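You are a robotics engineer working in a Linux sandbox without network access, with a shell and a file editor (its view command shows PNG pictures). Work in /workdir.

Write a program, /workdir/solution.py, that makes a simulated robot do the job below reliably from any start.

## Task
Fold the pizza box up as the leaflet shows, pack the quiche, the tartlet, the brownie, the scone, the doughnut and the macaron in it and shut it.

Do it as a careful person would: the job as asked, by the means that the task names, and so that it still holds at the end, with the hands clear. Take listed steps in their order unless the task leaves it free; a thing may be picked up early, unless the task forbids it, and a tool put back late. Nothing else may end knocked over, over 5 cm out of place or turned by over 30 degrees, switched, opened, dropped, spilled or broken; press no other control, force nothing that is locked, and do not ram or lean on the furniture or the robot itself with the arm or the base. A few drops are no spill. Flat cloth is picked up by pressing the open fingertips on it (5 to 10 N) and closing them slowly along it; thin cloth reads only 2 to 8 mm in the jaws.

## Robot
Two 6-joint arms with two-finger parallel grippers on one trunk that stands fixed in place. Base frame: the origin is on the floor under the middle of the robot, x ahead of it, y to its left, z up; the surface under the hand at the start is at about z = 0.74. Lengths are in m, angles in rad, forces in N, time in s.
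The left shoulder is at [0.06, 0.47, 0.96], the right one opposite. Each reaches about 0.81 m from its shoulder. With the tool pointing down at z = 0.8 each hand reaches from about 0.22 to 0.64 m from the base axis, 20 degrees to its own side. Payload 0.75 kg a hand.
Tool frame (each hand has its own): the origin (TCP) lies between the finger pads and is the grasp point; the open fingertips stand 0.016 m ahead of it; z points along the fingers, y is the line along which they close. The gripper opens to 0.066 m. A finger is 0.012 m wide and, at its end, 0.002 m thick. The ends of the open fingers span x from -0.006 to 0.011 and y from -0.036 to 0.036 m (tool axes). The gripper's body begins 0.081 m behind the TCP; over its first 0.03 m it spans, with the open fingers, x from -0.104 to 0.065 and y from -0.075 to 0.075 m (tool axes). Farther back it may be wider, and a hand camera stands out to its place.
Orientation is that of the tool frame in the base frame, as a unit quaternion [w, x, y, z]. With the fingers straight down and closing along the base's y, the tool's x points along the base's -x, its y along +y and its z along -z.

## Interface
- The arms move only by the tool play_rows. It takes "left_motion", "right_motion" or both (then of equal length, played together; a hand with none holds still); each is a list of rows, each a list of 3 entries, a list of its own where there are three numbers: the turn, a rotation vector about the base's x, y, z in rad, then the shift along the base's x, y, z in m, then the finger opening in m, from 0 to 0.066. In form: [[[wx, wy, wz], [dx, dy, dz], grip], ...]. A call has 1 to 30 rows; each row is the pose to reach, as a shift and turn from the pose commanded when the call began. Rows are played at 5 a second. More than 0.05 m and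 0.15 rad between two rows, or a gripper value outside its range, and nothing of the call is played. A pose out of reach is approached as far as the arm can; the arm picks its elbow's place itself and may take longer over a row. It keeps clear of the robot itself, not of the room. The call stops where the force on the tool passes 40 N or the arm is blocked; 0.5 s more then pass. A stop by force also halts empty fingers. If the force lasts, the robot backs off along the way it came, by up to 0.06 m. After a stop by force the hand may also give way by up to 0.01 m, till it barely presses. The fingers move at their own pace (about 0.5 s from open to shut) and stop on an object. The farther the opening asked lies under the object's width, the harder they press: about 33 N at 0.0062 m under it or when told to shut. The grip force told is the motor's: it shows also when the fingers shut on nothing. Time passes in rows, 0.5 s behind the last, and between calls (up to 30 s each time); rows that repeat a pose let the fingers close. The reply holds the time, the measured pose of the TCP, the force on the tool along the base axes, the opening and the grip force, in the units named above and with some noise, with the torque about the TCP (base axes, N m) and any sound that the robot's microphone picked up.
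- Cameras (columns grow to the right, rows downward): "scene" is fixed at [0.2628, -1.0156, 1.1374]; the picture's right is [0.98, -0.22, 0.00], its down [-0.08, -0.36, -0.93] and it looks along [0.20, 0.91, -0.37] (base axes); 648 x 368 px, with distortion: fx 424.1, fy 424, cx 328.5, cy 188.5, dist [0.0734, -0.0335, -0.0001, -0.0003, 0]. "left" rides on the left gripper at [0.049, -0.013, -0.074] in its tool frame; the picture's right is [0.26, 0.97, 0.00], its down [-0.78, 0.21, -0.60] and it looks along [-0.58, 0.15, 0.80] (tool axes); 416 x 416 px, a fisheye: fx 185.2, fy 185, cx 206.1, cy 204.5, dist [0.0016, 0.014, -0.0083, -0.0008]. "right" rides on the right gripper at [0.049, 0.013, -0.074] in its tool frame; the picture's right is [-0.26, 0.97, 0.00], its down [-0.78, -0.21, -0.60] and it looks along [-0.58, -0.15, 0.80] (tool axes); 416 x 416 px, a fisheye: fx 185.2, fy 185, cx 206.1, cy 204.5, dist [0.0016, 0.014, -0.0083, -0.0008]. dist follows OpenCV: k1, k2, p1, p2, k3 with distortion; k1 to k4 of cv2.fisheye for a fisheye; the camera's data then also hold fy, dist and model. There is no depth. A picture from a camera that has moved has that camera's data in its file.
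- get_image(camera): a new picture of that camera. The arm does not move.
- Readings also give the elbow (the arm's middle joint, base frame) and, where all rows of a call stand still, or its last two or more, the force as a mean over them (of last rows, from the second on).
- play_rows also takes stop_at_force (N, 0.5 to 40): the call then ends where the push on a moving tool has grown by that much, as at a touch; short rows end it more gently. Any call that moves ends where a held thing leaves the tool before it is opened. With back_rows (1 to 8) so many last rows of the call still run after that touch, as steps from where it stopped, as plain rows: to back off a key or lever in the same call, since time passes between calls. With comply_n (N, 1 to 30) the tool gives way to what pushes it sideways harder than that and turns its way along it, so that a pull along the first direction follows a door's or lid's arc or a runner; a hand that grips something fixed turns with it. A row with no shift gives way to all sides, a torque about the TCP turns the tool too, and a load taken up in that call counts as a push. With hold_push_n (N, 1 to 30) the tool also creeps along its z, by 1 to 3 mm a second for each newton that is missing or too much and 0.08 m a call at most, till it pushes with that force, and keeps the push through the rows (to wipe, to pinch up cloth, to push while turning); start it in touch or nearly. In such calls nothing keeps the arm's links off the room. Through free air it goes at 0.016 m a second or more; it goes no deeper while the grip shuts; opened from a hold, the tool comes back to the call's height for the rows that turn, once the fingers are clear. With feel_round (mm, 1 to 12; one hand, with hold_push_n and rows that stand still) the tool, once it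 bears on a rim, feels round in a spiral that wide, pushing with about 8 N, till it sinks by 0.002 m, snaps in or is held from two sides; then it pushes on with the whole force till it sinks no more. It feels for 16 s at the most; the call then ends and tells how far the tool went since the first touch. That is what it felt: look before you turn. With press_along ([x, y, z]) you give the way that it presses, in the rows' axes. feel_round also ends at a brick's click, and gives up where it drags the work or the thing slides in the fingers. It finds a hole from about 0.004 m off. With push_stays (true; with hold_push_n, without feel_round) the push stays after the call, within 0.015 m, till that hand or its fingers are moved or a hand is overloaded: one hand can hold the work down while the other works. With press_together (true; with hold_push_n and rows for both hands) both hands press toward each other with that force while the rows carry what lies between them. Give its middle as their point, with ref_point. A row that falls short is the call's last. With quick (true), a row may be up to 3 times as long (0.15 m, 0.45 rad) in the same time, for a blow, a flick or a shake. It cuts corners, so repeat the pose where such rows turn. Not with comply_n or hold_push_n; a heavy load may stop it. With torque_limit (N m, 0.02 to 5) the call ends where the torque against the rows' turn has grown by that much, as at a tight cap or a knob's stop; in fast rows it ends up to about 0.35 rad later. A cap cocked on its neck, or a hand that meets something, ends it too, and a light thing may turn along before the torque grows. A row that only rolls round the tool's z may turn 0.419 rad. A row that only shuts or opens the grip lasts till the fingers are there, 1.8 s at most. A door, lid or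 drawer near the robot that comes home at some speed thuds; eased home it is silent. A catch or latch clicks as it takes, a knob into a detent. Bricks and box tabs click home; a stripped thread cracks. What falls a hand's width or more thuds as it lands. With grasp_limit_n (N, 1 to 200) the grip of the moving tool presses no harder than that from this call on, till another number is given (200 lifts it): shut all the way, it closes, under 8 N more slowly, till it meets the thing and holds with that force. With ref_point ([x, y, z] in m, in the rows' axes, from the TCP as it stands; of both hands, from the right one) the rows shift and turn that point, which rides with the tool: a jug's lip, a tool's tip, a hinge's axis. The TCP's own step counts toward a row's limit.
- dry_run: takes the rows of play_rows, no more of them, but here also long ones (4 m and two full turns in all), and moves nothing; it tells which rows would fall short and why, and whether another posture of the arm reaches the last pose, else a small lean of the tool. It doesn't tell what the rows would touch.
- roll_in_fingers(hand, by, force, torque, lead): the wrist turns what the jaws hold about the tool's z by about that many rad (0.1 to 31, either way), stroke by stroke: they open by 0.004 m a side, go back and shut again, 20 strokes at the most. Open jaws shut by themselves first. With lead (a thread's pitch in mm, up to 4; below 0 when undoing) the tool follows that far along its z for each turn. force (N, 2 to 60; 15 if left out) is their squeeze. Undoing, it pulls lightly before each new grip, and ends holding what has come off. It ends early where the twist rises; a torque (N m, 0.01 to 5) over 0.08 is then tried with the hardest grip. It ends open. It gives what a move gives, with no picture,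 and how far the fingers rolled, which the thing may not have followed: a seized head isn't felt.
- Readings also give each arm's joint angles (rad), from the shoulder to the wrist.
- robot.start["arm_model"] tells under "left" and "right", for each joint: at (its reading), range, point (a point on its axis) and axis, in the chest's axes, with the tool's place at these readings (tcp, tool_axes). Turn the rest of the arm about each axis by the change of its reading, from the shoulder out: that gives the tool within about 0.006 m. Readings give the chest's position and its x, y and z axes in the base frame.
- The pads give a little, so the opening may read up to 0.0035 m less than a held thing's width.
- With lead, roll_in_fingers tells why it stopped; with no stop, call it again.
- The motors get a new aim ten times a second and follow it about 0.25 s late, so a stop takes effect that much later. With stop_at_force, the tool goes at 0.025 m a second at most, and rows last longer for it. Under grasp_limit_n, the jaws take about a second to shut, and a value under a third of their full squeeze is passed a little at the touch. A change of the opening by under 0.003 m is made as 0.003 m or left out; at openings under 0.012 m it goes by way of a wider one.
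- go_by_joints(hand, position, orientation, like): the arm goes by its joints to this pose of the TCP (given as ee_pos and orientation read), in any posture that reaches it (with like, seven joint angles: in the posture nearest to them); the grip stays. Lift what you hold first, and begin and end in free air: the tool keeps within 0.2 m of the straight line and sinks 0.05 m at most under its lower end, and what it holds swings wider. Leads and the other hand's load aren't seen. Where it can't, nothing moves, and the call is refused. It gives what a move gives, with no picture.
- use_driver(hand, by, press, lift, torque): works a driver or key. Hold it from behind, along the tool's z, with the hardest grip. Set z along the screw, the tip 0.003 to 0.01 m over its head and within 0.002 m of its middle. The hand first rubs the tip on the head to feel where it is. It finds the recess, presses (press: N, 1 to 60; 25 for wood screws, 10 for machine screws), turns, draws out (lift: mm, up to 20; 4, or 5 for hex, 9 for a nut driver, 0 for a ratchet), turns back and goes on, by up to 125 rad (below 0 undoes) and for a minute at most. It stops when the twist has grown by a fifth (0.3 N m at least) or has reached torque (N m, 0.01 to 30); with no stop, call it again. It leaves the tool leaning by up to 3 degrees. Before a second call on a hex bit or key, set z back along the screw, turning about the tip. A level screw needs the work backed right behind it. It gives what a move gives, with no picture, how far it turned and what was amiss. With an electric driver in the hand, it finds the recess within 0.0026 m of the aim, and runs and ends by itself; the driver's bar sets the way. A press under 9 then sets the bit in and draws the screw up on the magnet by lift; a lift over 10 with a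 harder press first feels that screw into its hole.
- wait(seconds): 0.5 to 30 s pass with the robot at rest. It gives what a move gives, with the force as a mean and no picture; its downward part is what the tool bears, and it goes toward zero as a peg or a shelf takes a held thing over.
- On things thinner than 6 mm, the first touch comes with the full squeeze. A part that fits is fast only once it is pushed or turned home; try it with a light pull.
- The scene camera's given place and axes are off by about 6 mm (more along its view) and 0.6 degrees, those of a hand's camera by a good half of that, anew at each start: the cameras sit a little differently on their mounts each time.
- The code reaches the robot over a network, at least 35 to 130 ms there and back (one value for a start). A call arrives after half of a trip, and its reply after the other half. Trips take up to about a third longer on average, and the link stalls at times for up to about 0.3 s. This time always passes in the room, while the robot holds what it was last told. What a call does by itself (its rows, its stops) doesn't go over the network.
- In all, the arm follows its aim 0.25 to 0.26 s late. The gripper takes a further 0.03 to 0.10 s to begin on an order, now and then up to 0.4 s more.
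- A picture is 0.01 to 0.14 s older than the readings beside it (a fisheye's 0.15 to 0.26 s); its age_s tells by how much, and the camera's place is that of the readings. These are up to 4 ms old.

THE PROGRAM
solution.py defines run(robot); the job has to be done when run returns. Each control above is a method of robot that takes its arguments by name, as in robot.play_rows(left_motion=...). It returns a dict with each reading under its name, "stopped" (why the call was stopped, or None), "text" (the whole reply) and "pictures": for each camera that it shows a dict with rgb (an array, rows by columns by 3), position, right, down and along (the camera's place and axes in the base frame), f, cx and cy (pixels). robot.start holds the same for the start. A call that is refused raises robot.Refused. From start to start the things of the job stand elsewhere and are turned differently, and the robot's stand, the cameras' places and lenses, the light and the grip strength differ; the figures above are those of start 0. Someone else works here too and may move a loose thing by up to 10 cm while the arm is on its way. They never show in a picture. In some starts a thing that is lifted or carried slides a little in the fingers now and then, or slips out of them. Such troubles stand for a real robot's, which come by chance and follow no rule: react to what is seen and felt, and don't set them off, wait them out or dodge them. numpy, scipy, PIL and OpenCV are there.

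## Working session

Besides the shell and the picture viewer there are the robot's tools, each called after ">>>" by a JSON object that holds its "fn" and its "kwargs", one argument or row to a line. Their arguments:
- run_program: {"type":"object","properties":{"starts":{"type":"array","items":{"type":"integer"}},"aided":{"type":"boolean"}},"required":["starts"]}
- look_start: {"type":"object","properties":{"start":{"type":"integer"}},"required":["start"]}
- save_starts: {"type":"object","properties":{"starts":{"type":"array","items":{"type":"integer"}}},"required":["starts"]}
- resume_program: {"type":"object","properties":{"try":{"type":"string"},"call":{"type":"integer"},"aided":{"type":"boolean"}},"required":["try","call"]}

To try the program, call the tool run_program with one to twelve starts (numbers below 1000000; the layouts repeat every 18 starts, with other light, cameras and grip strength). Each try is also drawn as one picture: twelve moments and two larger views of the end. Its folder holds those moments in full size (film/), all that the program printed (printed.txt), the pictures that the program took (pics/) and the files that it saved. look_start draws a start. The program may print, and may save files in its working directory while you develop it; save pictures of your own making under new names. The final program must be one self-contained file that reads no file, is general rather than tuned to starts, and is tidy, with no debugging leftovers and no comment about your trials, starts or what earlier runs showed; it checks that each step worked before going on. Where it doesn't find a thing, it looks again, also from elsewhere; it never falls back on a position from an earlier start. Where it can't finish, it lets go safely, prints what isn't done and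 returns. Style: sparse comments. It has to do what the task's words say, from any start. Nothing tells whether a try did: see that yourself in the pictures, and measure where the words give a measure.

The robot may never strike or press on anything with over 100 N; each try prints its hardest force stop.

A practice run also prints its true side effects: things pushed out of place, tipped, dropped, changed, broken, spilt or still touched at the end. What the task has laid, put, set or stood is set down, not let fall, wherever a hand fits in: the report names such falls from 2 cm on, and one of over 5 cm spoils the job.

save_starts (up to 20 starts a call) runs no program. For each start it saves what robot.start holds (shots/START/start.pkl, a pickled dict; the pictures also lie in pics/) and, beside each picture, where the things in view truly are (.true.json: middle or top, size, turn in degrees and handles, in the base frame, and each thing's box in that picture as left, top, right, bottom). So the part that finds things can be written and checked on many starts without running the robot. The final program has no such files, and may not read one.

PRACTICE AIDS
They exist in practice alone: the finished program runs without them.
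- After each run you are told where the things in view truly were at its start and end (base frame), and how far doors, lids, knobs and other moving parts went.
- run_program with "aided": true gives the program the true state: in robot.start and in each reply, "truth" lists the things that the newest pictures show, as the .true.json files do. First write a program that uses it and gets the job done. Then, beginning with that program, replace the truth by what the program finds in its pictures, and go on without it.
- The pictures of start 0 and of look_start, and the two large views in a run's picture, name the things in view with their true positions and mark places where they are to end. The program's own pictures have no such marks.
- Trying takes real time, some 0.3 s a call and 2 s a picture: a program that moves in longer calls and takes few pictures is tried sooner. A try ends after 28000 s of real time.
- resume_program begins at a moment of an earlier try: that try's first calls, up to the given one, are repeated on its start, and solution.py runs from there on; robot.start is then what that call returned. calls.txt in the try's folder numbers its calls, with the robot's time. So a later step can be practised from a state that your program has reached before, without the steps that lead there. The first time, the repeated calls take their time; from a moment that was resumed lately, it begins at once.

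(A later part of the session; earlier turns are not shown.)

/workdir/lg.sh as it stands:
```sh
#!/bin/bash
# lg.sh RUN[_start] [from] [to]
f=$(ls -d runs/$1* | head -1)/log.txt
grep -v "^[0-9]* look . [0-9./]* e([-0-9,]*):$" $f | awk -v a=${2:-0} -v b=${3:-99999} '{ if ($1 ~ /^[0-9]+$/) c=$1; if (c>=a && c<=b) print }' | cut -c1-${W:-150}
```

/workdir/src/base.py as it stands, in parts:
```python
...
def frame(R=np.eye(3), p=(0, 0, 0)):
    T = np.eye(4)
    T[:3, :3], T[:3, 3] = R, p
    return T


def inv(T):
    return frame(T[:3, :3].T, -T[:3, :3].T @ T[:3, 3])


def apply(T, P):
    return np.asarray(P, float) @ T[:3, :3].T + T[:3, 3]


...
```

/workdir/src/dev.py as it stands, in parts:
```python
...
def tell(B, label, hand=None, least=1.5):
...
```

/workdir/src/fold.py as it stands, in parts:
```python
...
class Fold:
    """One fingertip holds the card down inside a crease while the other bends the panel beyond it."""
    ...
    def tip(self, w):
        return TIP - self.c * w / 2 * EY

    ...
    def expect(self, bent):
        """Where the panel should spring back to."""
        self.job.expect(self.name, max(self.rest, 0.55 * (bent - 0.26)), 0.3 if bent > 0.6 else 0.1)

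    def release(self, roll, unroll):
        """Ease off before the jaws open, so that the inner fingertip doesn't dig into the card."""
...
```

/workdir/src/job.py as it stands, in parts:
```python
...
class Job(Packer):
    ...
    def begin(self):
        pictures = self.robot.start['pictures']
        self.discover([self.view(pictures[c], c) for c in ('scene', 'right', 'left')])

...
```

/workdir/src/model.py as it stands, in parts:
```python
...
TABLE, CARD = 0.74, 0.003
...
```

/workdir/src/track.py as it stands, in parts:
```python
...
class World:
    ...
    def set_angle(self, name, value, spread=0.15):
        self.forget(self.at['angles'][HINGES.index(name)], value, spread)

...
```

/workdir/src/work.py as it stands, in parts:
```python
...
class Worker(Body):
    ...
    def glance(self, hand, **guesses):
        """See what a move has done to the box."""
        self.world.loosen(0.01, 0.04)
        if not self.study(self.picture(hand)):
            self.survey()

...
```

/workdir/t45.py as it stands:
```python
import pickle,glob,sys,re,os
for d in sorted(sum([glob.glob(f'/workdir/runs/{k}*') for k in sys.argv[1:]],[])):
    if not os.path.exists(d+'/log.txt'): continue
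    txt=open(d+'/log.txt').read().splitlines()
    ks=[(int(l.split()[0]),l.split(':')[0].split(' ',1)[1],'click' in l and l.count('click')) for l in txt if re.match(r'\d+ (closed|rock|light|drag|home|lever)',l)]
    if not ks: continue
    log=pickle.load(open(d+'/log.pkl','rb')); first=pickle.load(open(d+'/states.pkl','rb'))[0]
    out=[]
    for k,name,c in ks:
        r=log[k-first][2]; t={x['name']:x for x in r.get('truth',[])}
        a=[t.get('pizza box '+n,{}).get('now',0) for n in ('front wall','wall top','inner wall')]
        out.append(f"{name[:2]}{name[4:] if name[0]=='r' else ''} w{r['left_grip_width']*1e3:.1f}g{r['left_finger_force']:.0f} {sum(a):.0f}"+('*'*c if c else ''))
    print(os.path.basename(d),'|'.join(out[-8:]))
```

>>> {"fn": "resume_program", "kwargs": {
  "try": "101_start2",
  "call": 380,
  "aided": true
}}

```text
start 2: the program ran to its end; ended at 638 s after 25 calls; force stops 0; side effects: none; picture: runs/107_start2/film.png
truly, at the start (base frame, m): pizza box middle [0.435, -0.269, 0.741], turned 176.0 degrees; quiche middle [0.49, 0.216, 0.759], turned -126.0 degrees; pizza box inside top [0.434, -0.27, 0.743], turned 176.0 degrees; tartlet middle [0.442, 0.15, 0.759], turned -126.0 degrees; brownie middle [0.557, 0.168, 0.76], turned -126.0 degrees; scone middle [0.509, 0.101, 0.763], turned -126.0 degrees; doughnut middle [0.623, 0.119, 0.761], turned -126.0 degrees; macaron middle [0.575, 0.053, 0.761], turned -126.0 degrees; pizza box right front ear middle [0.322, -0.133, 0.741], turned to -0.0 degrees (shut 90.0, open 0.0); pizza box front wall middle [0.443, -0.142, 0.741], turned to -0.0 degrees (shut 90.0, open 0.0); pizza box wall top middle [0.445, -0.114, 0.741], turned to -0.0 degrees (shut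 90.0, open 0.0); pastry board middle [0.533, 0.134, 0.745], turned -126.0 degrees; pizza box inner wall middle [0.447, -0.086, 0.741], turned to 0.0 degrees (shut 90.0, open 0.0); pizza box right side middle [0.313, -0.26, 0.741], turned to 0.0 degrees (shut 90.0, open 0.0); pizza box left front ear middle [0.564, -0.15, 0.741], turned to -0.0 degrees (shut 90.0, open 0.0); pizza box right back ear middle [0.305, -0.386, 0.741], turned to 0.0 degrees (shut 90.0, open 0.0)
truly, at the end (base frame, m): pizza box middle [0.372, -0.128, 0.741], turned 171.0 degrees; quiche middle [0.49, 0.216, 0.759], turned -126.0 degrees; pizza box inside top [0.372, -0.13, 0.743], turned 171.0 degrees; tartlet middle [0.442, 0.15, 0.759], turned -126.0 degrees; brownie middle [0.557, 0.168, 0.76], turned -126.0 degrees; scone middle [0.509, 0.101, 0.763], turned -126.0 degrees; doughnut middle [0.623, 0.119, 0.761], turned -126.0 degrees; macaron middle [0.575, 0.053, 0.761], turned -126.0 degrees; pizza box right front ear middle [0.321, -0.02, 0.767], turned to 89.6 degrees (shut 90.0, open 0.0); pizza box front wall middle [0.388, -0.027, 0.767], turned to 89.4 degrees (shut 90.0, open 0.0); pizza box inner wall middle [0.387, -0.034, 0.767], turned to 89.1 degrees (shut 90.0, open 0.0); pizza box wall top middle [0.387, -0.031, 0.792], turned to 90.1 degrees (shut 90.0, open 0.0); pizza box right side middle [0.277, -0.113, 0.767], turned to 89.3 degrees (shut 90.0, open 0.0); pizza box left side middle [0.468, -0.143, 0.767], turned to 89.3 degrees (shut 90.0, open 0.0); pizza box right back ear middle [0.289, -0.215, 0.767], turned to 90.0 degrees (shut 90.0, open 0.0); pizza box left back ear middle [0.425, -0.236, 0.767], turned to 88.9 degrees (shut 90.0, open 0.0)
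truly, parts that move: pizza box right front ear turns from 90 (shut) to 0 (open) degrees: -0 at the start, -0 to 94.7 on the way, 89.6 at the end; pizza box front wall turns from 90 (shut) to 0 (open) degrees: -0 at the start, -0 to 90.7 on the way, 89.4 at the end; pizza box wall top turns from 90 (shut) to 0 (open) degrees: -0 at the start, -0 to 98.2 on the way, 90.1 at the end; pizza box inner wall turns from 90 (shut) to 0 (open) degrees: 0 at the start, 0 to 110.2 on the way, 89.1 at the end; pizza box right side turns from 90 (shut) to 0 (open) degrees: 0 at the start, 0 to 90.2 on the way, 89.3 at the end; pizza box left front ear turns from 90 (shut) to 0 (open) degrees: -0 at the start, -0 to 98.9 on the way, 89.6 at the end; pizza box right back ear turns from 90 (shut) to 0 (open) degrees: 0 at the start, 0 to 90 on the way, 90 at the end; pizza box left side turns from 90 (shut) to 0 (open) degrees: 81.5 at the start, 81.2 to 89.3 on the way, 89.3 at the end
405 calls, cpu 1
```

```bash
cd /workdir && for r in 106 107; do W=150 ./lg.sh $r | grep -v "chose\| step " | head -40; done; python3 t45.py 106 107
```

```text
  shapes (161, 91.0, 83.0, 100.0) (90, 71.0, 30.0, 2.0)
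429 look l 0.86/315 e(8,-1,-1) [fe+~85 !] [top~83 !] [inner~100 !]: s+=88 s-=88 fe+=90 fe-=90 be+=89 front=90 top=70 inner=108 box(370,-132,741,-10,t0
429 == locking the front wall:
436 look r 0.74/131 e(8,-2,-0) [top~82 !] [inner~100 !]: be-=90
442 look l 0.89/118 e(7,-1,-0) [top~82 !] [inner~100 !]:
445 closed: inner=109 box(369,-130,744,-10,t1) l(-1,-2,-2) w10 g10 F(0,-4,2)
446 rock -0.06: l(-0,-2,-2) w8 g21 F(2,-4,0)
447 light: l(-1,-1,-3) w9 g12 F(1,-4,0)
452 look r 0.90/114 e(9,-1,-1) [s+~82 !]:
454 on wall: top=77 inner=103 r(-1,1,1) w0 g18 F(2,0,14)
456 drag 18: top=86 inner=94 box(368,-127,742,-10,t0) l(-0,1,-4) w9 g12 F(-2,3,14) r(-3,1,-1) w0 g18 F(0,-0,17)
458 home: top=90 inner=89 l(1,0,-5) w30 g0 F(-0,-0,-0) r(-3,-0,-2) w0 g18 F(2,1,24)
  shapes (183, 86.0, 81.0, 100.0) (119, -10.0, -8.0, -1.0)
468 look l 0.85/316 e(6,-4,-1) [s+~83 !] [fe+~84 !] [top~81 !] [inner~100 !]:
LEFT True
382 closed: s-=89 fe+=90 fe-=90 be-=90 front=90 top=92 inner=68 back=-2 box(372,-129,747,-8,t1) l(-2,-5,3) w21 g19 F(2,-6,1)
383 rock -0.06: top=88 inner=76 box(373,-132,745,-9,t2) l(3,0,1) w18 g19 F(2,-4,1)
384 rock 0: top=85 inner=80 l(2,1,2) w17 g16 F(2,-4,1)
385 rock 0.06: inner=81 l(2,-0,1) w16 g23 F(2,-3,0)
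386 rock 0.12: top=75 inner=96 l(2,0,1) w13 g23 F(2,-3,1)
387 rock 0.18: top=71 inner=103 l(1,-1,-0) w12 g20 F(2,-4,-1)
388 rock 0.24: inner=107 l(-1,-0,-1) w11 g20 F(2,-5,-1)
390 closed: inner=110 l(-2,-2,-2) w10 g8 F(1,-4,0)
391 rock -0.06: l(-0,-1,-2) w9 g20 F(2,-5,-0)
392 light: l(-1,0,-2) w9 g11 F(2,-5,-0)
398 look r 0.90/115 e(7,-2,-1) [s+~80 !] [s-~82 !]: s+=88 be+=89 box(373,-129,744,-8,t1)
400 on wall: top=78 inner=102 r(1,0,-1) w0 g18 F(1,0,13)
402 drag 18: top=86 inner=94 box(372,-128,741,-9,t0) l(-0,1,-0) w9 g11 F(1,-1,13) r(0,-1,-3) w0 g18 F(2,2,15)
404 home: top=90 inner=90 l(-1,1,-4) w30 g0 F(2,-4,-1) r(0,-1,-3) w0 g18 F(2,2,24)
106_start2 cl w9.8g10 270|ro -0.06 w8.5g21 270|li w8.7g12 270|dr w8.8g12 270|ho w29.8g0 270
107_start2 ro 0.12 w12.9g23 260|ro 0.18 w11.6g20 263|ro 0.24 w11.3g20 266|cl w10.2g8 270|ro -0.06 w9.0g20 270|li w8.7g11 270|dr w9.0g11 271|ho w30.0g0 270
```

```bash
cd /workdir && cat > src/x5.py <<'E'


def job(robot):
    B = begin(robot, Job)
    arm = B.arm['right']
    name, c = ('side-', -1) if robot.count < 100 else ('wing-', 1)
    B.world.set_angle(name, 0.0, 0.01)
    f = Fold(B, name, 'right', c, 0, 0)
    p = apply(inv(f.F) @ arm.pose, f.tip(arm.width))
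    f.F = f.F @ frame(p=(0, p[1], 0))
    f.floor = p[2] - CARD / 2
    f.release(0.87, False)
    f.expect(1.0)
    tell(B, 'released', 'right')
    B.glance('right')
E
./mk.py x5 101_start12@43 096_start1@520
```

```text
/workdir/runs/101_start12 43 ['clock']
/workdir/runs/096_start1 520 ['clock']
```

>>> {"fn": "resume_program", "kwargs": {
  "try": "101_start12",
  "call": 43,
  "aided": true
}}

```text
start 12: the program ran to its end; ended at 69 s after 4 calls; force stops 0; side effects: none; picture: runs/108_start12/film.png
truly, at the start (base frame, m): pizza box middle [0.498, -0.194, 0.741], turned -169.0 degrees; quiche middle [0.39, 0.165, 0.759], turned -34.0 degrees; pizza box inside top [0.499, -0.196, 0.743], turned -169.0 degrees; tartlet middle [0.459, 0.119, 0.759], turned -34.0 degrees; brownie middle [0.436, 0.233, 0.76], turned -34.0 degrees; scone middle [0.504, 0.188, 0.763], turned -34.0 degrees; doughnut middle [0.481, 0.301, 0.761], turned -34.0 degrees; macaron middle [0.549, 0.256, 0.761], turned -34.0 degrees; pizza box right front ear middle [0.354, -0.093, 0.741], turned to -0.0 degrees (shut 90.0, open 0.0); pizza box wall top middle [0.467, -0.042, 0.741], turned to -0.0 degrees (shut 90.0, open 0.0); pizza box inner wall middle [0.462, -0.015, 0.741], turned to 0.0 degrees (shut 90.0, open 0.0); pizza box front wall middle [0.473, -0.07, 0.741], turned to -0.0 degrees (shut 90.0, open 0.0); pastry board middle [0.47, 0.21, 0.745], turned -34.0 degrees; pizza box right side middle [0.379, -0.218, 0.741], turned to 0.0 degrees (shut 90.0, open 0.0); pizza box left front ear middle [0.592, -0.045, 0.741], turned to -0.0 degrees (shut 90.0, open 0.0); pizza box right back ear middle [0.404, -0.342, 0.741], turned to 0.0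 degrees (shut 90.0, open 0.0)
truly, at the end (base frame, m): pizza box middle [0.421, -0.213, 0.741], turned -163.0 degrees; quiche middle [0.39, 0.165, 0.759], turned -34.0 degrees; pizza box inside top [0.421, -0.215, 0.743], turned -163.0 degrees; brownie middle [0.436, 0.233, 0.76], turned -34.0 degrees; doughnut middle [0.481, 0.301, 0.761], turned -34.0 degrees; macaron middle [0.549, 0.256, 0.761], turned -34.0 degrees; pizza box right side middle [0.307, -0.248, 0.753], turned to 27.6 degrees (shut 90.0, open 0.0); pizza box right back ear middle [0.345, -0.369, 0.753], turned to 0.2 degrees (shut 90.0, open 0.0); pizza box right front ear middle [0.27, -0.126, 0.753], turned to 0.0 degrees (shut 90.0, open 0.0); pizza box back wall middle [0.458, -0.334, 0.741], turned to 0.0 degrees (shut 90.0, open 0.0); pizza box front wall middle [0.384, -0.092, 0.742], turned to 1.0 degrees (shut 90.0, open 0.0); pizza box wall top middle [0.375, -0.065, 0.742], turned to 0.0 degrees (shut 90.0, open 0.0); pizza box left side middle [0.537, -0.177, 0.742], turned to 0.1 degrees (shut 90.0, open 0.0); pizza box inner wall middle [0.367, -0.038, 0.743], turned to 0.0 degrees (shut 90.0, open 0.0); pizza box left back ear middle [0.574, -0.298, 0.742], turned to 0.1 degrees (shut 90.0, open 0.0); pizza box left front ear middle [0.499, -0.055, 0.742], turned to -0.0 degrees (shut 90.0, open 0.0)
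truly, parts that move: pizza box right front ear turns from 90 (shut) to 0 (open) degrees: -0 at the start, -0 to -0 on the way, 0 at the end; pizza box wall top turns from 90 (shut) to 0 (open) degrees: -0 at the start, -0 to -0 on the way, 0 at the end; pizza box inner wall turns from 90 (shut) to 0 (open) degrees: 0 at the start, 0 to 0 on the way, 0 at the end; pizza box front wall turns from 90 (shut) to 0 (open) degrees: -0 at the start, -0 to 1 on the way, 1 at the end; pizza box right side turns from 90 (shut) to 0 (open) degrees: 0 at the start, 0 to 60.5 on the way, 27.6 at the end; pizza box left front ear turns from 90 (shut) to 0 (open) degrees: -0 at the start, -0 to -0 on the way, -0 at the end; pizza box right back ear turns from 90 (shut) to 0 (open) degrees: 0 at the start, 0 to 0.2 on the way, 0.2 at the end; pizza box back wall turns from 90 (shut) to 0 (open) degrees: 0.1 at the start, -1.9 to 0.1 on the way, 0 at the end
47 calls, cpu 0
  stop right in row 3 (right hand): the held thing left the tool;
```

>>> {"fn": "resume_program", "kwargs": {
  "try": "096_start1",
  "call": 520,
  "aided": true
}}

```text
start 1: the program ran to its end; ended at 833 s after 3 calls; force stops 0; side effects: none; picture: runs/109_start1/film.png
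truly, at the start (base frame, m): pizza box middle [0.509, -0.207, 0.741], turned -167.0 degrees; quiche middle [0.398, 0.144, 0.759], turned -12.0 degrees; pizza box inside top [0.51, -0.208, 0.743], turned -167.0 degrees; tartlet middle [0.478, 0.127, 0.759], turned -12.0 degrees; brownie middle [0.415, 0.224, 0.76], turned -12.0 degrees; scone middle [0.495, 0.207, 0.763], turned -12.0 degrees; doughnut middle [0.433, 0.304, 0.761], turned -12.0 degrees; macaron middle [0.513, 0.287, 0.761], turned -12.0 degrees; pastry board middle [0.455, 0.216, 0.745], turned -12.0 degrees; pizza box right front ear middle [0.362, -0.11, 0.741], turned to -0.0 degrees (shut 90.0, open 0.0); pizza box right side middle [0.391, -0.234, 0.741], turned to 0.0 degrees (shut 90.0, open 0.0); pizza box inner wall middle [0.468, -0.028, 0.741], turned to 0.0 degrees (shut 90.0, open 0.0); pizza box wall top middle [0.474, -0.055, 0.741], turned to -0.0 degrees (shut 90.0, open 0.0); pizza box front wall middle [0.48, -0.083, 0.741], turned to -0.0 degrees (shut 90.0, open 0.0); pizza box right back ear middle [0.42, -0.357, 0.741], turned to 0.0 degrees (shut 90.0, open 0.0)
truly, at the end (base frame, m): pizza box middle [0.424, -0.134, 0.742], turned -179.0 degrees; quiche middle [0.398, 0.144, 0.759], turned -12.0 degrees; pizza box inside top [0.424, -0.135, 0.743], turned -179.0 degrees; tartlet middle [0.478, 0.127, 0.759], turned -12.0 degrees; brownie middle [0.415, 0.224, 0.76], turned -12.0 degrees; scone middle [0.495, 0.207, 0.763], turned -12.0 degrees; doughnut middle [0.433, 0.304, 0.761], turned -12.0 degrees; macaron middle [0.513, 0.287, 0.761], turned -12.0 degrees; pizza box right lid wing middle [0.321, -0.387, 0.753], turned to 37.1 degrees (shut 90.0, open 0.0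); pizza box lid middle [0.428, -0.382, 0.741], turned to 0.1 degrees (shut 90.0, open 0.0); pizza box right back ear middle [0.357, -0.234, 0.767], turned to 87.8 degrees (shut 90.0, open 0.0); pizza box back wall middle [0.426, -0.26, 0.742], turned to -0.1 degrees (shut 90.0, open 0.0); pizza box lid flap middle [0.43, -0.49, 0.758], turned to 53.9 degrees (shut 90.0, open 0.0); pizza box left back ear middle [0.495, -0.232, 0.767], turned to 87.4 degrees (shut 90.0, open 0.0); pizza box left lid wing middle [0.54, -0.383, 0.742], turned to 0.8 degrees (shut 90.0, open 0.0); pizza box right side middle [0.328, -0.135, 0.767], turned to 89.2 degrees (shut 90.0, open 0.0)
truly, parts that move: pizza box right front ear turns from 90 (shut) to 0 (open) degrees: -0 at the start, -0 to -0 on the way, -0 at the end; pizza box right side turns from 90 (shut) to 0 (open) degrees: 0 at the start, 0 to 89.2 on the way, 89.2 at the end; pizza box inner wall turns from 90 (shut) to 0 (open) degrees: 0 at the start, 0 to 0 on the way, 0 at the end; pizza box wall top turns from 90 (shut) to 0 (open) degrees: -0 at the start, -0 to -0 on the way, -0 at the end; pizza box front wall turns from 90 (shut) to 0 (open) degrees: -0 at the start, -0 to -0 on the way, -0 at the end; pizza box right back ear turns from 90 (shut) to 0 (open) degrees: 0 at the start, 0 to 87.8 on the way, 87.8 at the end; pizza box right lid wing turns from 90 (shut) to 0 (open) degrees: 70.4 at the start, 37.1 to 70.6 on the way, 37.1 at the end; pizza box lid turns from 90 (shut) to 0 (open) degrees: 0.1 at the start, 0 to 0.1 on the way, 0.1 at the end
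523 calls, cpu 1
```

```bash
cd /workdir && cat runs/108*/log.txt runs/109*/log.txt | cut -c1-170
```

```text
  stop right in row 3 (right hand): the held thing left the tool;
46 released: s-=28 box(421,-213,741,17,t0) r(-1,-1,-3) w66 g0 F(-2,-1,-0)
47 look r 0.93/150 e(1,-1,0) [s-~24 lead 2]:
522 released: s-=89 be+=87 be-=88 w-=37 flap=54 box(424,-134,742,1,t0) r(0,0,-0) w66 g0 F(-3,-0,0)
523 look r 0.65/265 e(5,3,0) [be-~78 !] [w-~35 lead 2]:
```

```bash
cd /workdir && ./mk.py main
```

```text
(no output)
```

>>> {"fn": "run_program", "kwargs": {
  "starts": [4,10,11,13,15,16],
  "aided": true
}}

```text
start 4: the program ran to its end; ended at 1281 s after 798 calls; force stops 0; side effects: none; picture: runs/110_start4/film.png
truly, at the start (base frame, m): pizza box middle [0.445, -0.257, 0.741], turned -155.0 degrees; quiche middle [0.6, 0.196, 0.759], turned 101.0 degrees; pizza box inside top [0.445, -0.259, 0.743], turned -155.0 degrees; tartlet middle [0.583, 0.276, 0.759], turned 101.0 degrees; brownie middle [0.519, 0.179, 0.76], turned 101.0 degrees; scone middle [0.503, 0.26, 0.763], turned 101.0 degrees; doughnut middle [0.439, 0.163, 0.761], turned 101.0 degrees; macaron middle [0.423, 0.243, 0.761], turned 101.0 degrees; pastry board middle [0.511, 0.219, 0.745], turned 101.0 degrees; pizza box inner wall middle [0.368, -0.091, 0.741], turned to 0.0 degrees (shut 90.0, open 0.0); pizza box wall top middle [0.38, -0.116, 0.741], turned to -0.0 degrees (shut 90.0, open 0.0); pizza box front wall middle [0.392, -0.142, 0.741], turned to -0.0 degrees (shut 90.0, open 0.0); pizza box right front ear middle [0.281, -0.192, 0.741], turned to -0.0 degrees (shut 90.0, open 0.0); pizza box left front ear middle [0.502, -0.091, 0.741], turned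 to -0.0 degrees (shut 90.0, open 0.0); pizza box right side middle [0.334, -0.308, 0.741], turned to 0.0 degrees (shut 90.0, open 0.0); pizza box left side middle [0.555, -0.206, 0.741], turned to 0.0 degrees (shut 90.0, open 0.0)
truly, at the end (base frame, m): pizza box inside top [0.368, -0.046, 0.743], turned 180.0 degrees; pizza box back wall middle [0.367, -0.147, 0.767], turned to 87.6 degrees (shut 90.0, open 0.0); pizza box wall top middle [0.369, 0.054, 0.791], turned to 90.7 degrees (shut 90.0, open 0.0); pastry board middle [0.511, 0.219, 0.745], turned 101.0 degrees; pizza box lid middle [0.368, -0.051, 0.788], turned to 94.4 degrees (shut 90.0, open 0.0); pizza box right lid wing middle [0.275, -0.048, 0.768], turned to 87.9 degrees (shut 90.0, open 0.0); pizza box front wall middle [0.369, 0.058, 0.767], turned to 89.4 degrees (shut 90.0, open 0.0); pizza box right side middle [0.271, -0.043, 0.767], turned to 89.6 degrees (shut 90.0, open 0.0); pizza box inner wall middle [0.369, 0.051, 0.767], turned to 88.7 degrees (shut 90.0, open 0.0); pizza box left side middle [0.464, -0.045, 0.767], turned to 89.6 degrees (shut 90.0, open 0.0)
truly, parts that move: pizza box inner wall turns from 90 (shut) to 0 (open) degrees: 0 at the start, 0 to 110.9 on the way, 88.7 at the end; pizza box wall top turns from 90 (shut) to 0 (open) degrees: -0 at the start, -0.3 to 97.4 on the way, 90.7 at the end; pizza box front wall turns from 90 (shut) to 0 (open) degrees: -0 at the start, -0.2 to 91.2 on the way, 89.4 at the end; pizza box right front ear turns from 90 (shut) to 0 (open) degrees: -0 at the start, -12.2 to 172 on the way, 89.6 at the end; pizza box left front ear turns from 90 (shut) to 0 (open) degrees: -0 at the start, -10.5 to 172 on the way, 89.6 at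 the end; pizza box right side turns from 90 (shut) to 0 (open) degrees: 0 at the start, 0 to 137.2 on the way, 89.6 at the end; pizza box left side turns from 90 (shut) to 0 (open) degrees: 0 at the start, 0 to 139.5 on the way, 89.6 at the end; pizza box back wall turns from 90 (shut) to 0 (open) degrees: -0 at the start, -10.6 to 90.5 on the way, 87.6 at the end
798 calls, cpu 114
  lid edges 44 44
  stop left in row 3 (left hand): the held thing left the tool; 
  shapes (188, 89.0, 93.0, 85.0) (115, 85.0, 83.0, 87.0)
LEFT []

start 10: the program ran to its end; ended at 1195 s after 741 calls; force stops 0; side effects: none; picture: runs/110_start10/film.png
truly, at the start (base frame, m): pizza box middle [0.389, -0.093, 0.741], turned 155.0 degrees; quiche middle [0.563, 0.382, 0.759], turned -174.0 degrees; pizza box inside top [0.388, -0.095, 0.743], turned 155.0 degrees; tartlet middle [0.481, 0.373, 0.759], turned -174.0 degrees; brownie middle [0.571, 0.3, 0.76], turned -174.0 degrees; scone middle [0.489, 0.292, 0.763], turned -174.0 degrees; doughnut middle [0.58, 0.219, 0.761], turned -174.0 degrees; macaron middle [0.498, 0.21, 0.761], turned -174.0 degrees; pizza box right side middle [0.278, -0.042, 0.741], turned to 0.0 degrees (shut 90.0, open 0.0); pizza box right front ear middle [0.332, 0.074, 0.741], turned to -0.0 degrees (shut 90.0, open 0.0); pizza box right back ear middle [0.225, -0.157, 0.741], turned to 0.0 degrees (shut 90.0, open 0.0); pizza box front wall middle [0.442, 0.022, 0.741], turned to -0.0 degrees (shut 90.0, open 0.0); pizza box back wall middle [0.335, -0.208, 0.741], turned to -0.0 degrees (shut 90.0, open 0.0); pizza box wall top middle [0.454, 0.048, 0.741], turned to -0.0 degrees (shut 90.0, open 0.0); pizza box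 inner wall middle [0.466, 0.073, 0.741], turned to 0.0 degrees (shut 90.0, open 0.0); pizza box left side middle [0.499, -0.144, 0.741], turned to 0.0 degrees (shut 90.0, open 0.0)
truly, at the end (base frame, m): pizza box inside top [0.372, -0.038, 0.743], turned 179.0 degrees; pizza box back wall middle [0.37, -0.139, 0.767], turned to 87.6 degrees (shut 90.0, open 0.0); pizza box wall top middle [0.374, 0.062, 0.792], turned to 89.7 degrees (shut 90.0, open 0.0); pastry board middle [0.53, 0.296, 0.745], turned -174.0 degrees; pizza box front wall middle [0.374, 0.066, 0.767], turned to 89.4 degrees (shut 90.0, open 0.0); pizza box lid middle [0.372, -0.043, 0.788], turned to 94.4 degrees (shut 90.0, open 0.0); pizza box inner wall middle [0.374, 0.058, 0.767], turned to 89.5 degrees (shut 90.0, open 0.0); pizza box right lid wing middle [0.28, -0.039, 0.768], turned to 90.7 degrees (shut 90.0, open 0.0); pizza box lid flap middle [0.374, 0.054, 0.764], turned to 85.4 degrees (shut 90.0, open 0.0); pizza box right side middle [0.276, -0.035, 0.767], turned to 89.6 degrees (shut 90.0, open 0.0); pizza box left side middle [0.469, -0.038, 0.767], turned to 89.6 degrees (shut 90.0, open 0.0)
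truly, parts that move: pizza box right side turns from 90 (shut) to 0 (open) degrees: 0 at the start, 0 to 137.6 on the way, 89.6 at the end; pizza box right front ear turns from 90 (shut) to 0 (open) degrees: -0 at the start, -6.3 to 172 on the way, 89.6 at the end; pizza box right back ear turns from 90 (shut) to 0 (open) degrees: 0 at the start, -6.2 to 172 on the way, 89.5 at the end; pizza box front wall turns from 90 (shut) to 0 (open) degrees: -0 at the start, -0.3 to 91.2 on the way, 89.4 at the end; pizza box back wall turns from 90 (shut) to 0 (open) degrees: -0 at the start, -2.6 to 90.5 on the way, 87.6 at the end; pizza box wall top turns from 90 (shut) to 0 (open) degrees: -0 at the start, -0.3 to 98.6 on the way, 89.7 at the end; pizza box inner wall turns from 90 (shut) to 0 (open) degrees: 0 at the start, 0 to 110 on the way, 89.5 at the end; pizza box left side turns from 90 (shut) to 0 (open) degrees: 0 at the start, 0 to 139.4 on the way, 89.6 at the end
741 calls, cpu 94
  stop right in row 3 (right hand): the held thing left the tool;
  lid edges 87 87
  shapes (218, 92.0, 87.0, 87.0) (128, 56.0, -15.0, 57.0)
LEFT []

start 11: the program ran to its end; ended at 1291 s after 791 calls; force stops 2, the hardest at 41 N; side effects: none; picture: runs/110_start11/film.png
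truly, at the start (base frame, m): pizza box middle [0.386, -0.155, 0.741], turned 179.0 degrees; quiche middle [0.513, 0.327, 0.759], turned -131.0 degrees; pizza box inside top [0.386, -0.157, 0.743], turned 179.0 degrees; tartlet middle [0.459, 0.266, 0.759], turned -131.0 degrees; brownie middle [0.575, 0.273, 0.76], turned -131.0 degrees; scone middle [0.521, 0.212, 0.763], turned -131.0 degrees; doughnut middle [0.636, 0.219, 0.761], turned -131.0 degrees; macaron middle [0.582, 0.158, 0.761], turned -131.0 degrees; pastry board middle [0.548, 0.243, 0.745], turned -131.0 degrees; pizza box front wall middle [0.388, -0.028, 0.741], turned to -0.0 degrees (shut 90.0, open 0.0); pizza box wall top middle [0.388, 0.0, 0.741], turned to -0.0 degrees (shut 90.0, open 0.0); pizza box inner wall middle [0.389, 0.028, 0.741], turned to 0.0 degrees (shut 90.0, open 0.0); pizza box right front ear middle [0.266, -0.025, 0.741], turned to -0.0 degrees (shut 90.0, open 0.0); pizza box left front ear middle [0.509, -0.029, 0.741], turned to -0.0 degrees (shut 90.0, open 0.0); pizza box right side middle [0.264, -0.153, 0.741], turned to 0.0 degrees (shut 90.0, open 0.0); pizza box left side middle [0.507, -0.157, 0.741], turned to 0.0 degrees (shut 90.0, open 0.0)
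truly, at the end (base frame, m): pizza box inside top [0.364, -0.048, 0.743], turned 178.0 degrees; pizza box back wall middle [0.361, -0.149, 0.767], turned to 87.6 degrees (shut 90.0, open 0.0); pizza box lid middle [0.364, -0.053, 0.788], turned to 94.4 degrees (shut 90.0, open 0.0); pizza box wall top middle [0.367, 0.053, 0.792], turned to 89.8 degrees (shut 90.0, open 0.0); pizza box right lid wing middle [0.273, -0.048, 0.768], turned to 91.5 degrees (shut 90.0, open 0.0); pizza box right side middle [0.267, -0.043, 0.767], turned to 89.6 degrees (shut 90.0, open 0.0); pizza box front wall middle [0.367, 0.056, 0.767], turned to 89.4 degrees (shut 90.0, open 0.0); pizza box inner wall middle [0.367, 0.049, 0.767], turned to 89.4 degrees (shut 90.0, open 0.0); pastry board middle [0.548, 0.243, 0.745], turned -131.0 degrees; pizza box left side middle [0.461, -0.049, 0.767], turned to 89.6 degrees (shut 90.0, open 0.0)
truly, parts that move: pizza box front wall turns from 90 (shut) to 0 (open) degrees: -0 at the start, -0 to 90.9 on the way, 89.4 at the end; pizza box wall top turns from 90 (shut) to 0 (open) degrees: -0 at the start, -0.3 to 97.5 on the way, 89.8 at the end; pizza box inner wall turns from 90 (shut) to 0 (open) degrees: 0 at the start, 0 to 110.3 on the way, 89.4 at the end; pizza box right front ear turns from 90 (shut) to 0 (open) degrees: -0 at the start, -11.3 to 171.4 on the way, 89.6 at the end; pizza box left front ear turns from 90 (shut) to 0 (open) degrees: -0 at the start, -5.4 to 172 on the way, 89.6 at the end; pizza box right side turns from 90 (shut) to 0 (open) degrees: 0 at the start, 0 to 140 on the way, 89.6 at the end; pizza box left side turns from 90 (shut) to 0 (open) degrees: 0 at the start, 0 to 137.2 on the way, 89.6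 at the end; pizza box back wall turns from 90 (shut) to 0 (open) degrees: -0 at the start, -2.7 to 90.5 on the way, 87.6 at the end
791 calls, cpu 112
packing the macaron: the box has moved
  lid edges 42 42
  shapes (156, 88.0, 94.0, 85.0) (124, 85.0, 85.0, 87.0)
LEFT []

start 13: the program ran to its end; ended at 1217 s after 755 calls; force stops 0; side effects: none; picture: runs/110_start13/film.png
truly, at the start (base frame, m): pizza box middle [0.407, -0.22, 0.741], turned -172.0 degrees; quiche middle [0.401, 0.252, 0.759], turned -91.0 degrees; pizza box inside top [0.407, -0.221, 0.743], turned -172.0 degrees; tartlet middle [0.399, 0.17, 0.759], turned -91.0 degrees; brownie middle [0.483, 0.25, 0.76], turned -91.0 degrees; scone middle [0.481, 0.168, 0.763], turned -91.0 degrees; doughnut middle [0.565, 0.248, 0.761], turned -91.0 degrees; macaron middle [0.563, 0.166, 0.761], turned -91.0 degrees; pastry board middle [0.482, 0.209, 0.745], turned -91.0 degrees; pizza box right front ear middle [0.269, -0.11, 0.741], turned to -0.0 degrees (shut 90.0, open 0.0); pizza box inner wall middle [0.382, -0.038, 0.741], turned to 0.0 degrees (shut 90.0, open 0.0); pizza box wall top middle [0.386, -0.066, 0.741], turned to -0.0 degrees (shut 90.0, open 0.0); pizza box front wall middle [0.39, -0.094, 0.741], turned to -0.0 degrees (shut 90.0, open 0.0); pizza box right side middle [0.287, -0.237, 0.741], turned to 0.0 degrees (shut 90.0, open 0.0); pizza box left front ear middle [0.51, -0.077, 0.741], turned to -0.0 degrees (shut 90.0, open 0.0); pizza box left side middle [0.528, -0.203, 0.741], turned to 0.0 degrees (shut 90.0, open 0.0)
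truly, at the end (base frame, m): pizza box inside top [0.366, -0.049, 0.743], turned 179.0 degrees; pizza box back wall middle [0.364, -0.15, 0.767], turned to 87.6 degrees (shut 90.0, open 0.0); pastry board middle [0.482, 0.209, 0.745], turned -91.0 degrees; pizza box lid middle [0.366, -0.054, 0.788], turned to 94.3 degrees (shut 90.0, open 0.0); pizza box right lid wing middle [0.274, -0.05, 0.768], turned to 91.4 degrees (shut 90.0, open 0.0); pizza box wall top middle [0.368, 0.051, 0.792], turned to 88.4 degrees (shut 90.0, open 0.0); pizza box right side middle [0.269, -0.045, 0.767], turned to 89.6 degrees (shut 90.0, open 0.0); pizza box front wall middle [0.368, 0.055, 0.767], turned to 89.4 degrees (shut 90.0, open 0.0); pizza box inner wall middle [0.368, 0.047, 0.767], turned to 90.8 degrees (shut 90.0, open 0.0); pizza box lid flap middle [0.368, 0.043, 0.764], turned to 85.4 degrees (shut 90.0, open 0.0); pizza box left side middle [0.463, -0.049, 0.767], turned to 89.6 degrees (shut 90.0, open 0.0)
truly, parts that move: pizza box right front ear turns from 90 (shut) to 0 (open) degrees: -0 at the start, -7.3 to 172 on the way, 89.6 at the end; pizza box inner wall turns from 90 (shut) to 0 (open) degrees: 0 at the start, 0 to 109.6 on the way, 90.8 at the end; pizza box wall top turns from 90 (shut) to 0 (open) degrees: -0 at the start, -0.2 to 97 on the way, 88.4 at the end; pizza box front wall turns from 90 (shut) to 0 (open) degrees: -0 at the start, -0.8 to 91.3 on the way, 89.4 at the end; pizza box right side turns from 90 (shut) to 0 (open) degrees: 0 at the start, 0 to 138.1 on the way, 89.6 at the end; pizza box left front ear turns from 90 (shut) to 0 (open) degrees: -0 at the start, -2 to 172 on the way, 89.6 at the end; pizza box left side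 turns from 90 (shut) to 0 (open) degrees: 0 at the start, 0 to 135.4 on the way, 89.6 at the end; pizza box right back ear turns from 90 (shut) to 0 (open) degrees: 0 at the start, -7.3 to 172 on the way, 89.4 at the end
755 calls, cpu 101
  lid edges 78 79
  stop left in row 3 (left hand): the held thing left the tool; 
  shapes (193, 87.0, 88.0, 87.0) (145, 44.0, -11.0, 8.0)
LEFT []

start 15: the program ran to its end; ended at 1194 s after 729 calls; force stops 0; side effects: none; picture: runs/110_start15/film.png
truly, at the start (base frame, m): pizza box middle [0.385, -0.156, 0.741], turned -178.0 degrees; quiche middle [0.52, 0.246, 0.759], turned 143.0 degrees; pizza box inside top [0.385, -0.158, 0.743], turned -178.0 degrees; tartlet middle [0.454, 0.294, 0.759], turned 143.0 degrees; brownie middle [0.471, 0.18, 0.76], turned 143.0 degrees; scone middle [0.405, 0.229, 0.763], turned 143.0 degrees; doughnut middle [0.422, 0.114, 0.761], turned 143.0 degrees; macaron middle [0.356, 0.163, 0.761], turned 143.0 degrees; pastry board middle [0.438, 0.204, 0.745], turned 143.0 degrees; pizza box right front ear middle [0.26, -0.033, 0.741], turned to -0.0 degrees (shut 90.0, open 0.0); pizza box right side middle [0.263, -0.16, 0.741], turned to 0.0 degrees (shut 90.0, open 0.0); pizza box front wall middle [0.381, -0.03, 0.741], turned to -0.0 degrees (shut 90.0, open 0.0); pizza box inner wall middle [0.379, 0.027, 0.741], turned to 0.0 degrees (shut 90.0, open 0.0); pizza box wall top middle [0.38, -0.001, 0.741], turned to -0.0 degrees (shut 90.0, open 0.0); pizza box right back ear middle [0.267, -0.286, 0.741], turned to 0.0 degrees (shut 90.0, open 0.0); pizza box left front ear middle [0.503, -0.026, 0.741], turned to -0.0 degrees (shut 90.0, open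 0.0)
truly, at the end (base frame, m): pizza box inside top [0.368, -0.062, 0.743], turned 179.0 degrees; pizza box back wall middle [0.366, -0.163, 0.767], turned to 87.6 degrees (shut 90.0, open 0.0); pastry board middle [0.438, 0.204, 0.745], turned 143.0 degrees; pizza box lid middle [0.368, -0.067, 0.788], turned to 94.4 degrees (shut 90.0, open 0.0); pizza box right lid wing middle [0.276, -0.063, 0.768], turned to 87.9 degrees (shut 90.0, open 0.0); pizza box right side middle [0.272, -0.058, 0.767], turned to 89.6 degrees (shut 90.0, open 0.0); pizza box wall top middle [0.37, 0.038, 0.792], turned to 89.2 degrees (shut 90.0, open 0.0); pizza box front wall middle [0.37, 0.042, 0.767], turned to 89.4 degrees (shut 90.0, open 0.0); pizza box inner wall middle [0.37, 0.035, 0.767], turned to 90.0 degrees (shut 90.0, open 0.0); pizza box left side middle [0.465, -0.062, 0.767], turned to 89.6 degrees (shut 90.0, open 0.0)
truly, parts that move: pizza box right front ear turns from 90 (shut) to 0 (open) degrees: -0 at the start, -6.4 to 172 on the way, 89.6 at the end; pizza box right side turns from 90 (shut) to 0 (open) degrees: 0 at the start, 0 to 137.7 on the way, 89.6 at the end; pizza box front wall turns from 90 (shut) to 0 (open) degrees: -0 at the start, -0.5 to 91.2 on the way, 89.4 at the end; pizza box inner wall turns from 90 (shut) to 0 (open) degrees: 0 at the start, 0 to 109.5 on the way, 90 at the end; pizza box wall top turns from 90 (shut) to 0 (open) degrees: -0 at the start, -0.3 to 97.2 on the way, 89.2 at the end; pizza box right back ear turns from 90 (shut) to 0 (open) degrees: 0 at the start, -6.4 to 172 on the way, 89.5 at the end; pizza box left front ear turns from 90 (shut) to 0 (open) degrees: -0 at the start, -5.7 to 172 on the way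, 89.6 at the end; pizza box back wall turns from 90 (shut) to 0 (open) degrees: -0 at the start, -1.5 to 90.5 on the way, 87.6 at the end
729 calls, cpu 97
  stop right in row 3 (right hand): the held thing left the tool;
  lid edges 33 34
  shapes (175, 88.0, 93.0, 85.0) (124, 81.0, 48.0, 66.0)
LEFT []

start 16: the program ran to its end; ended at 1324 s after 839 calls; force stops 1, the hardest at 45 N; side effects: none; picture: runs/110_start16/film.png
truly, at the start (base frame, m): pizza box middle [0.301, -0.146, 0.741], turned 173.0 degrees; quiche middle [0.577, 0.133, 0.759], turned 32.0 degrees; pizza box inside top [0.301, -0.148, 0.743], turned 173.0 degrees; tartlet middle [0.647, 0.177, 0.759], turned 32.0 degrees; brownie middle [0.533, 0.202, 0.76], turned 32.0 degrees; scone middle [0.603, 0.246, 0.763], turned 32.0 degrees; doughnut middle [0.49, 0.271, 0.761], turned 32.0 degrees; macaron middle [0.559, 0.315, 0.761], turned 32.0 degrees; pizza box front wall middle [0.317, -0.02, 0.741], turned to -0.0 degrees (shut 90.0, open 0.0); pizza box wall top middle [0.321, 0.008, 0.741], turned to -0.0 degrees (shut 90.0, open 0.0); pizza box inner wall middle [0.324, 0.035, 0.741], turned to 0.0 degrees (shut 90.0, open 0.0); pizza box left front ear middle [0.438, -0.035, 0.741], turned to -0.0 degrees (shut 90.0, open 0.0); pizza box left side middle [0.422, -0.162, 0.741], turned to 0.0 degrees (shut 90.0, open 0.0); pizza box right front ear middle [0.197, -0.004, 0.741], turned to -0.0 degrees (shut 90.0, open 0.0); pizza box right side middle [0.18, -0.131, 0.741], turned to 0.0 degrees (shut 90.0, open 0.0); pastry board middle [0.568, 0.224, 0.745], turned 32.0 degrees
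truly, at the end (base frame, m): pizza box middle [0.364, -0.042, 0.741], turned 178.0 degrees; pizza box inside top [0.364, -0.043, 0.743], turned 178.0 degrees; pizza box right back ear middle [0.292, -0.138, 0.767], turned to 89.4 degrees (shut 90.0, open 0.0); pizza box back wall middle [0.361, -0.144, 0.767], turned to 87.6 degrees (shut 90.0, open 0.0); pizza box wall top middle [0.367, 0.057, 0.791], turned to 91.0 degrees (shut 90.0, open 0.0); pizza box lid middle [0.364, -0.049, 0.788], turned to 94.3 degrees (shut 90.0, open 0.0); pizza box front wall middle [0.367, 0.06, 0.767], turned to 89.4 degrees (shut 90.0, open 0.0); pizza box right lid wing middle [0.275, -0.043, 0.769], turned to 98.5 degrees (shut 90.0, open 0.0); pizza box inner wall middle [0.367, 0.053, 0.767], turned to 88.2 degrees (shut 90.0, open 0.0); pizza box right side middle [0.267, -0.039, 0.767], turned to 89.6 degrees (shut 90.0, open 0.0); pastry board middle [0.568, 0.224, 0.745], turned 32.0 degrees; pizza box left side middle [0.461, -0.045, 0.767], turned to 89.6 degrees (shut 90.0, open 0.0)
truly, parts that move: pizza box front wall turns from 90 (shut) to 0 (open) degrees: -0 at the start, -0.8 to 91.3 on the way, 89.4 at the end; pizza box wall top turns from 90 (shut) to 0 (open) degrees: -0 at the start, -0.2 to 98.4 on the way, 91 at the end; pizza box inner wall turns from 90 (shut) to 0 (open) degrees: 0 at the start, 0 to 109.9 on the way, 88.2 at the end; pizza box left front ear turns from 90 (shut) to 0 (open) degrees: -0 at the start, -11.9 to 172 on the way, 89.6 at the end; pizza box left side turns from 90 (shut) to 0 (open) degrees: 0 at the start, 0 to 140.3 on the way, 89.6 at the end; pizza box right front ear turns from 90 (shut) to 0 (open) degrees: -0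 at the start, -8.5 to 170.6 on the way, 89.6 at the end; pizza box right side turns from 90 (shut) to 0 (open) degrees: 0 at the start, 0 to 138.7 on the way, 89.6 at the end; pizza box back wall turns from 90 (shut) to 0 (open) degrees: -0 at the start, -1.1 to 90.6 on the way, 87.6 at the end
839 calls, cpu 116
  lid edges 79 90
  stop left in row 3 (left hand): the held thing left the tool; 
  shapes (192, 88.0, 90.0, 85.0) (117, 37.0, 39.0, 76.0)
LEFT []
```

```bash
cd /workdir && cp solution.py sol_110.py && for f in runs/110_*/log.txt runs/101_start{3,7}/log.txt; do echo "$f: $(grep -E '^[a-z]' $f | grep -v '^travel\|^LEFT' | cut -c1-90 | sort | uniq -c | tr '\n' ';')"; grep -E "^[0-9]+ == " $f | sed -E 's/^[0-9]+ == (folding|packing|locking|shutting|finding) the //; s/:.*//' | uniq -c | awk '{n=$1; $1=""; printf "%s x%s,", $0, n}'; echo; done; cat src/pack.py
```

```text
runs/110_start10/log.txt: 
 box x1, side- x4, side+ x5, back ear- x1, back ear+ x1, front ear+ x1, front ear- x1, front wall x2, flap x2, wing- x3, wing+ x4, back wall x1, quiche x1, tartlet x1, brownie x1, scone x1, doughnut x1, macaron x1, lid x1,
runs/110_start11/log.txt:       1 folding the flap: stopped in row 4 (right hand): the force on the tool passed its limit at;      1 folding the wing-: stopped in row 2 (right hand): the force on the tool passed its limit a;      1 packing the macaron: the box has moved;
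 box x1, side- x4, side+ x4, back ear- x1, back ear+ x1, front ear+ x1, front ear- x1, front wall x2, flap x3, wing- x4, wing+ x3, back wall x1, quiche x1, tartlet x1, brownie x1, scone x1, doughnut x1, macaron x2, lid x1,
runs/110_start13/log.txt: 
 box x1, side- x4, side+ x6, back ear- x1, back ear+ x1, front ear+ x1, front ear- x1, front wall x2, flap x2, wing- x4, wing+ x4, back wall x1, quiche x1, tartlet x1, brownie x1, scone x1, doughnut x1, macaron x1, lid x1,
runs/110_start15/log.txt: 
 box x1, side- x4, side+ x5, back ear- x1, back ear+ x1, front ear+ x1, front ear- x1, front wall x2, flap x3, wing- x2, wing+ x3, back wall x1, quiche x1, tartlet x1, brownie x1, scone x1, doughnut x1, macaron x1, lid x1,
runs/110_start16/log.txt:       1 folding the side-: stopped in row 3 (right hand): the force on the tool passed its limit a;      1 locking the front wall: nothing is under the fingertips;
 box x1, side- x5, side+ x5, back ear- x2, back ear+ x1, front ear+ x1, front ear- x1, front wall x3, flap x2, wing- x4, wing+ x4, back wall x1, quiche x1, tartlet x1, brownie x1, scone x1, doughnut x1, macaron x1, lid x1,
runs/110_start4/log.txt:       1 folding the back ear-: the ear is in the way;
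 box x1, side- x5, side+ x4, back ear- x2, back ear+ x2, front ear+ x1, front ear- x1, front wall x2, flap x3, wing- x2, wing+ x3, back wall x1, quiche x1, tartlet x1, brownie x1, scone x1, doughnut x1, macaron x1, lid x1,
runs/101_start3/log.txt:       1 folding the side-: stopped in row 6 (right hand): the force on the tool passed its limit a;
 box x1, side- x6, side+ x4, back ear- x1, back ear+ x1, front ear+ x1, front ear- x1, front wall x2, flap x2, wing- x3, wing+ x3, back wall x1, quiche x1, tartlet x1, brownie x1, scone x1, doughnut x1, macaron x1, lid x1,
runs/101_start7/log.txt: 
 box x1, side- x4, side+ x5, back ear- x1, back ear+ x1, front ear+ x1, front ear- x1, front wall x2, flap x2, wing- x3, wing+ x3, back wall x1, quiche x1, tartlet x1, brownie x1, scone x1, doughnut x1, macaron x1, lid x1,


PACKING = 0.357, 0.372, -0.055, 0.12
PLACES = {name: vec(u, v) for name, (v, u) in zip(PASTRIES, product((-0.058, -0.005, 0.049), (0.036, -0.036)))}
CARRY = TABLE + 0.062


def grasp(point, heading, tilt):
    """The tool round a pastry that stands at `point`, with its fingers pointing down and toward `heading`."""
    out = rz(heading) @ EX
    R = aim(out * np.sin(tilt) - EZ * np.cos(tilt), -out)
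    return held(R, point + 0.0115 * EZ, vec(0.003, 0, 0.011))


def carried(T, point):
    return raised(T, CARRY - point[2])


class Packer(Worker):
    """Finding the pastries and setting them in the box with the left hand."""

    def floor(self, point):
        for T, shape, z in ((self.world.box, PANELS['base'][3], TABLE + CARD), (self.board, BOARD, BOARD_TOP)):
            if beyond(apply(inv(T), [point]), shape)[0] < 0:
                return z
        return TABLE

    def sight(self, view, name, near, span):
        """Note where a pastry stands, if this picture shows it within `span` of `near`."""
        self.food.pop(name, None)
        for span in (span, 0.0):
            score, near, turn = find_pastry(view, self.world.camera(view), name, vec(*near[:2], self.floor(near)), span,
                                            [point for point, _ in self.food.values()])
        spotted(self, name, (score, near, turn))  #dev
        if score > 0.7:
            self.food[name] = near, turn
        return name in self.food

    def find_food(self, names):
        """Look at the board, the box and the table round them, till these pastries are found."""
        board, box = self.board[:3, 3], self.world.box[:3, 3]
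        points = [board, box, (board + box) / 2] + [board + 0.13 * rz(a) @ EX for a in (0, 1.57, 3.14)]
        self.park('right')
        for point in points:
            for _, T in self.vantages(['left'], point, 0.21, 0.2)[:1]:
                self.travel('left', T, OPEN)
                view = self.calibrate(self.picture('left'))
                if point is board:
                    self.board = find_board(self.world, [view])
                if point is box:
                    self.study(view)
                names = [name for name in names if not self.sight(view, name, point, 0.12)]
                self.obstruct()
            if not names:
                return
        raise Trouble('not found: ' + ', '.join(names))

    def in_box(self, name):
        return apply(inv(self.world.box), self.food[name][0])[:2]

    def packed(self, name):
        if name not in self.food:
            self.find_food([n for n in PASTRIES if n not in self.food])
        self.obstruct()
        if np.linalg.norm(self.in_box(name) - self.place_for(name)) < 0.015 and np.abs(self.in_box(name)).max() < 0.07:
            self.placed[name] = vec(*self.in_box(name), CARD / 2)
        return name in self.placed

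    def place_for(self, name):
        """The pastry's place in the box, or the nearest that is free."""
        places = np.array(list(product(np.linspace(-0.036, 0.036, 13), np.linspace(-0.062, 0.052, 39))))
        costs = np.linalg.norm(places - PLACES[name], axis=1)
        for other in set(self.food) - {name}:
            apart = np.linalg.norm((places - self.in_box(other)) * (0.85, 1), axis=1)
            costs += 20 * (PASTRIES[name][0] + PASTRIES[other][0] + 0.003 - apart).clip(0)
        return places[costs.argmin()]

    def pack(self, name):
        arm, wide = self.arm['left'], 2 * PASTRIES[name][0] + 0.009

        def place():
            return apply(self.world.box, (*self.place_for(name), CARD / 2))

        def setting(hand, spin, tilt):
            T = grasp(place(), self.world.get('box')[2] - np.pi / 2 + spin, tilt)
            return [carried(T, place()), raised(T, 0.025), raised(T, 0.001)]

        def taking(hand, heading, tilt):
            point, turn = self.food[name]
            T = grasp(point, heading + wrap(4 * (turn - heading)) / 4 * (name == 'brownie'), tilt)
            return [carried(T, point), raised(T, 0.025), T]

        self.put(*PACKING)
        self.park('right')
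        self.obstruct(name)
        tilts = np.arange(0, 0.76, 0.075)
        to = self.choose(product(['left'], (0, 0.15, 0.3), tilts), setting, lambda hand, spin, tilt: spin + 0.3 * tilt, width=wide, tips=0)
        out = np.arctan2(*(self.food[name][0] - SHOULDER['left'])[1::-1])
        how = self.choose(product(['left'], out + np.arange(-1.2, 1.21, 0.3), tilts), taking,
                          lambda hand, heading, tilt: 0.3 * abs(heading - out) + 8 * (tilt - to[2])**2, tips=0)
        self.travel('left', taking(*how)[0], OPEN)
        point = self.food[name][0]
        if not self.sight(self.calibrate(self.picture('left')), name, point, 0.0) or np.linalg.norm(self.food[name][0] - point) > 0.025:
            raise Trouble('it has moved')
        (above, _, T), point = taking(*how), self.food.pop(name)[0]
        self.move('left', above)
        self.move('left', T, step=0.015, exact=0.002)
        self.play('left', [T] * 9, 0.0, grasp_limit_n=3.5)
        tell(self, 'gripped', 'left')  #dev
        try:
            self.carry(line(T, above, 0.012) + line(above, setting(*to)[0], 0.025))
            self.look('left')
            self.set_down(*setting(*to)[::2])
        except Trouble:
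            for _ in range(3):
                with suppress(Trouble):
                    if arm.grip == 0:
                        self.set_down(above, T)
            raise
        view = self.picture('left')
        self.study(view)
        self.sight(view, name, place(), 0.03)

    def carry(self, poses):
        if self.arm['left'].width > 0.03:
            self.play('left', poses, free=True, carrying=True)
        if self.arm['left'].width <= 0.03:
            raise Trouble('it has slipped from the fingers')

    def set_down(self, above, T):
        arm = self.arm['left']
        self.carry(through([arm.goal, raised(arm.goal, above[2, 3] - arm.goal[2, 3]), above], 0.02))
        self.carry(line(above, T, 0.012) + [T])
        tell(self, 'set', 'left')  #dev
        self.play('left', [T] * 4 + line(T, raised(above, 0.02), 0.015), min(OPEN, arm.width + 0.009), free=True)
```

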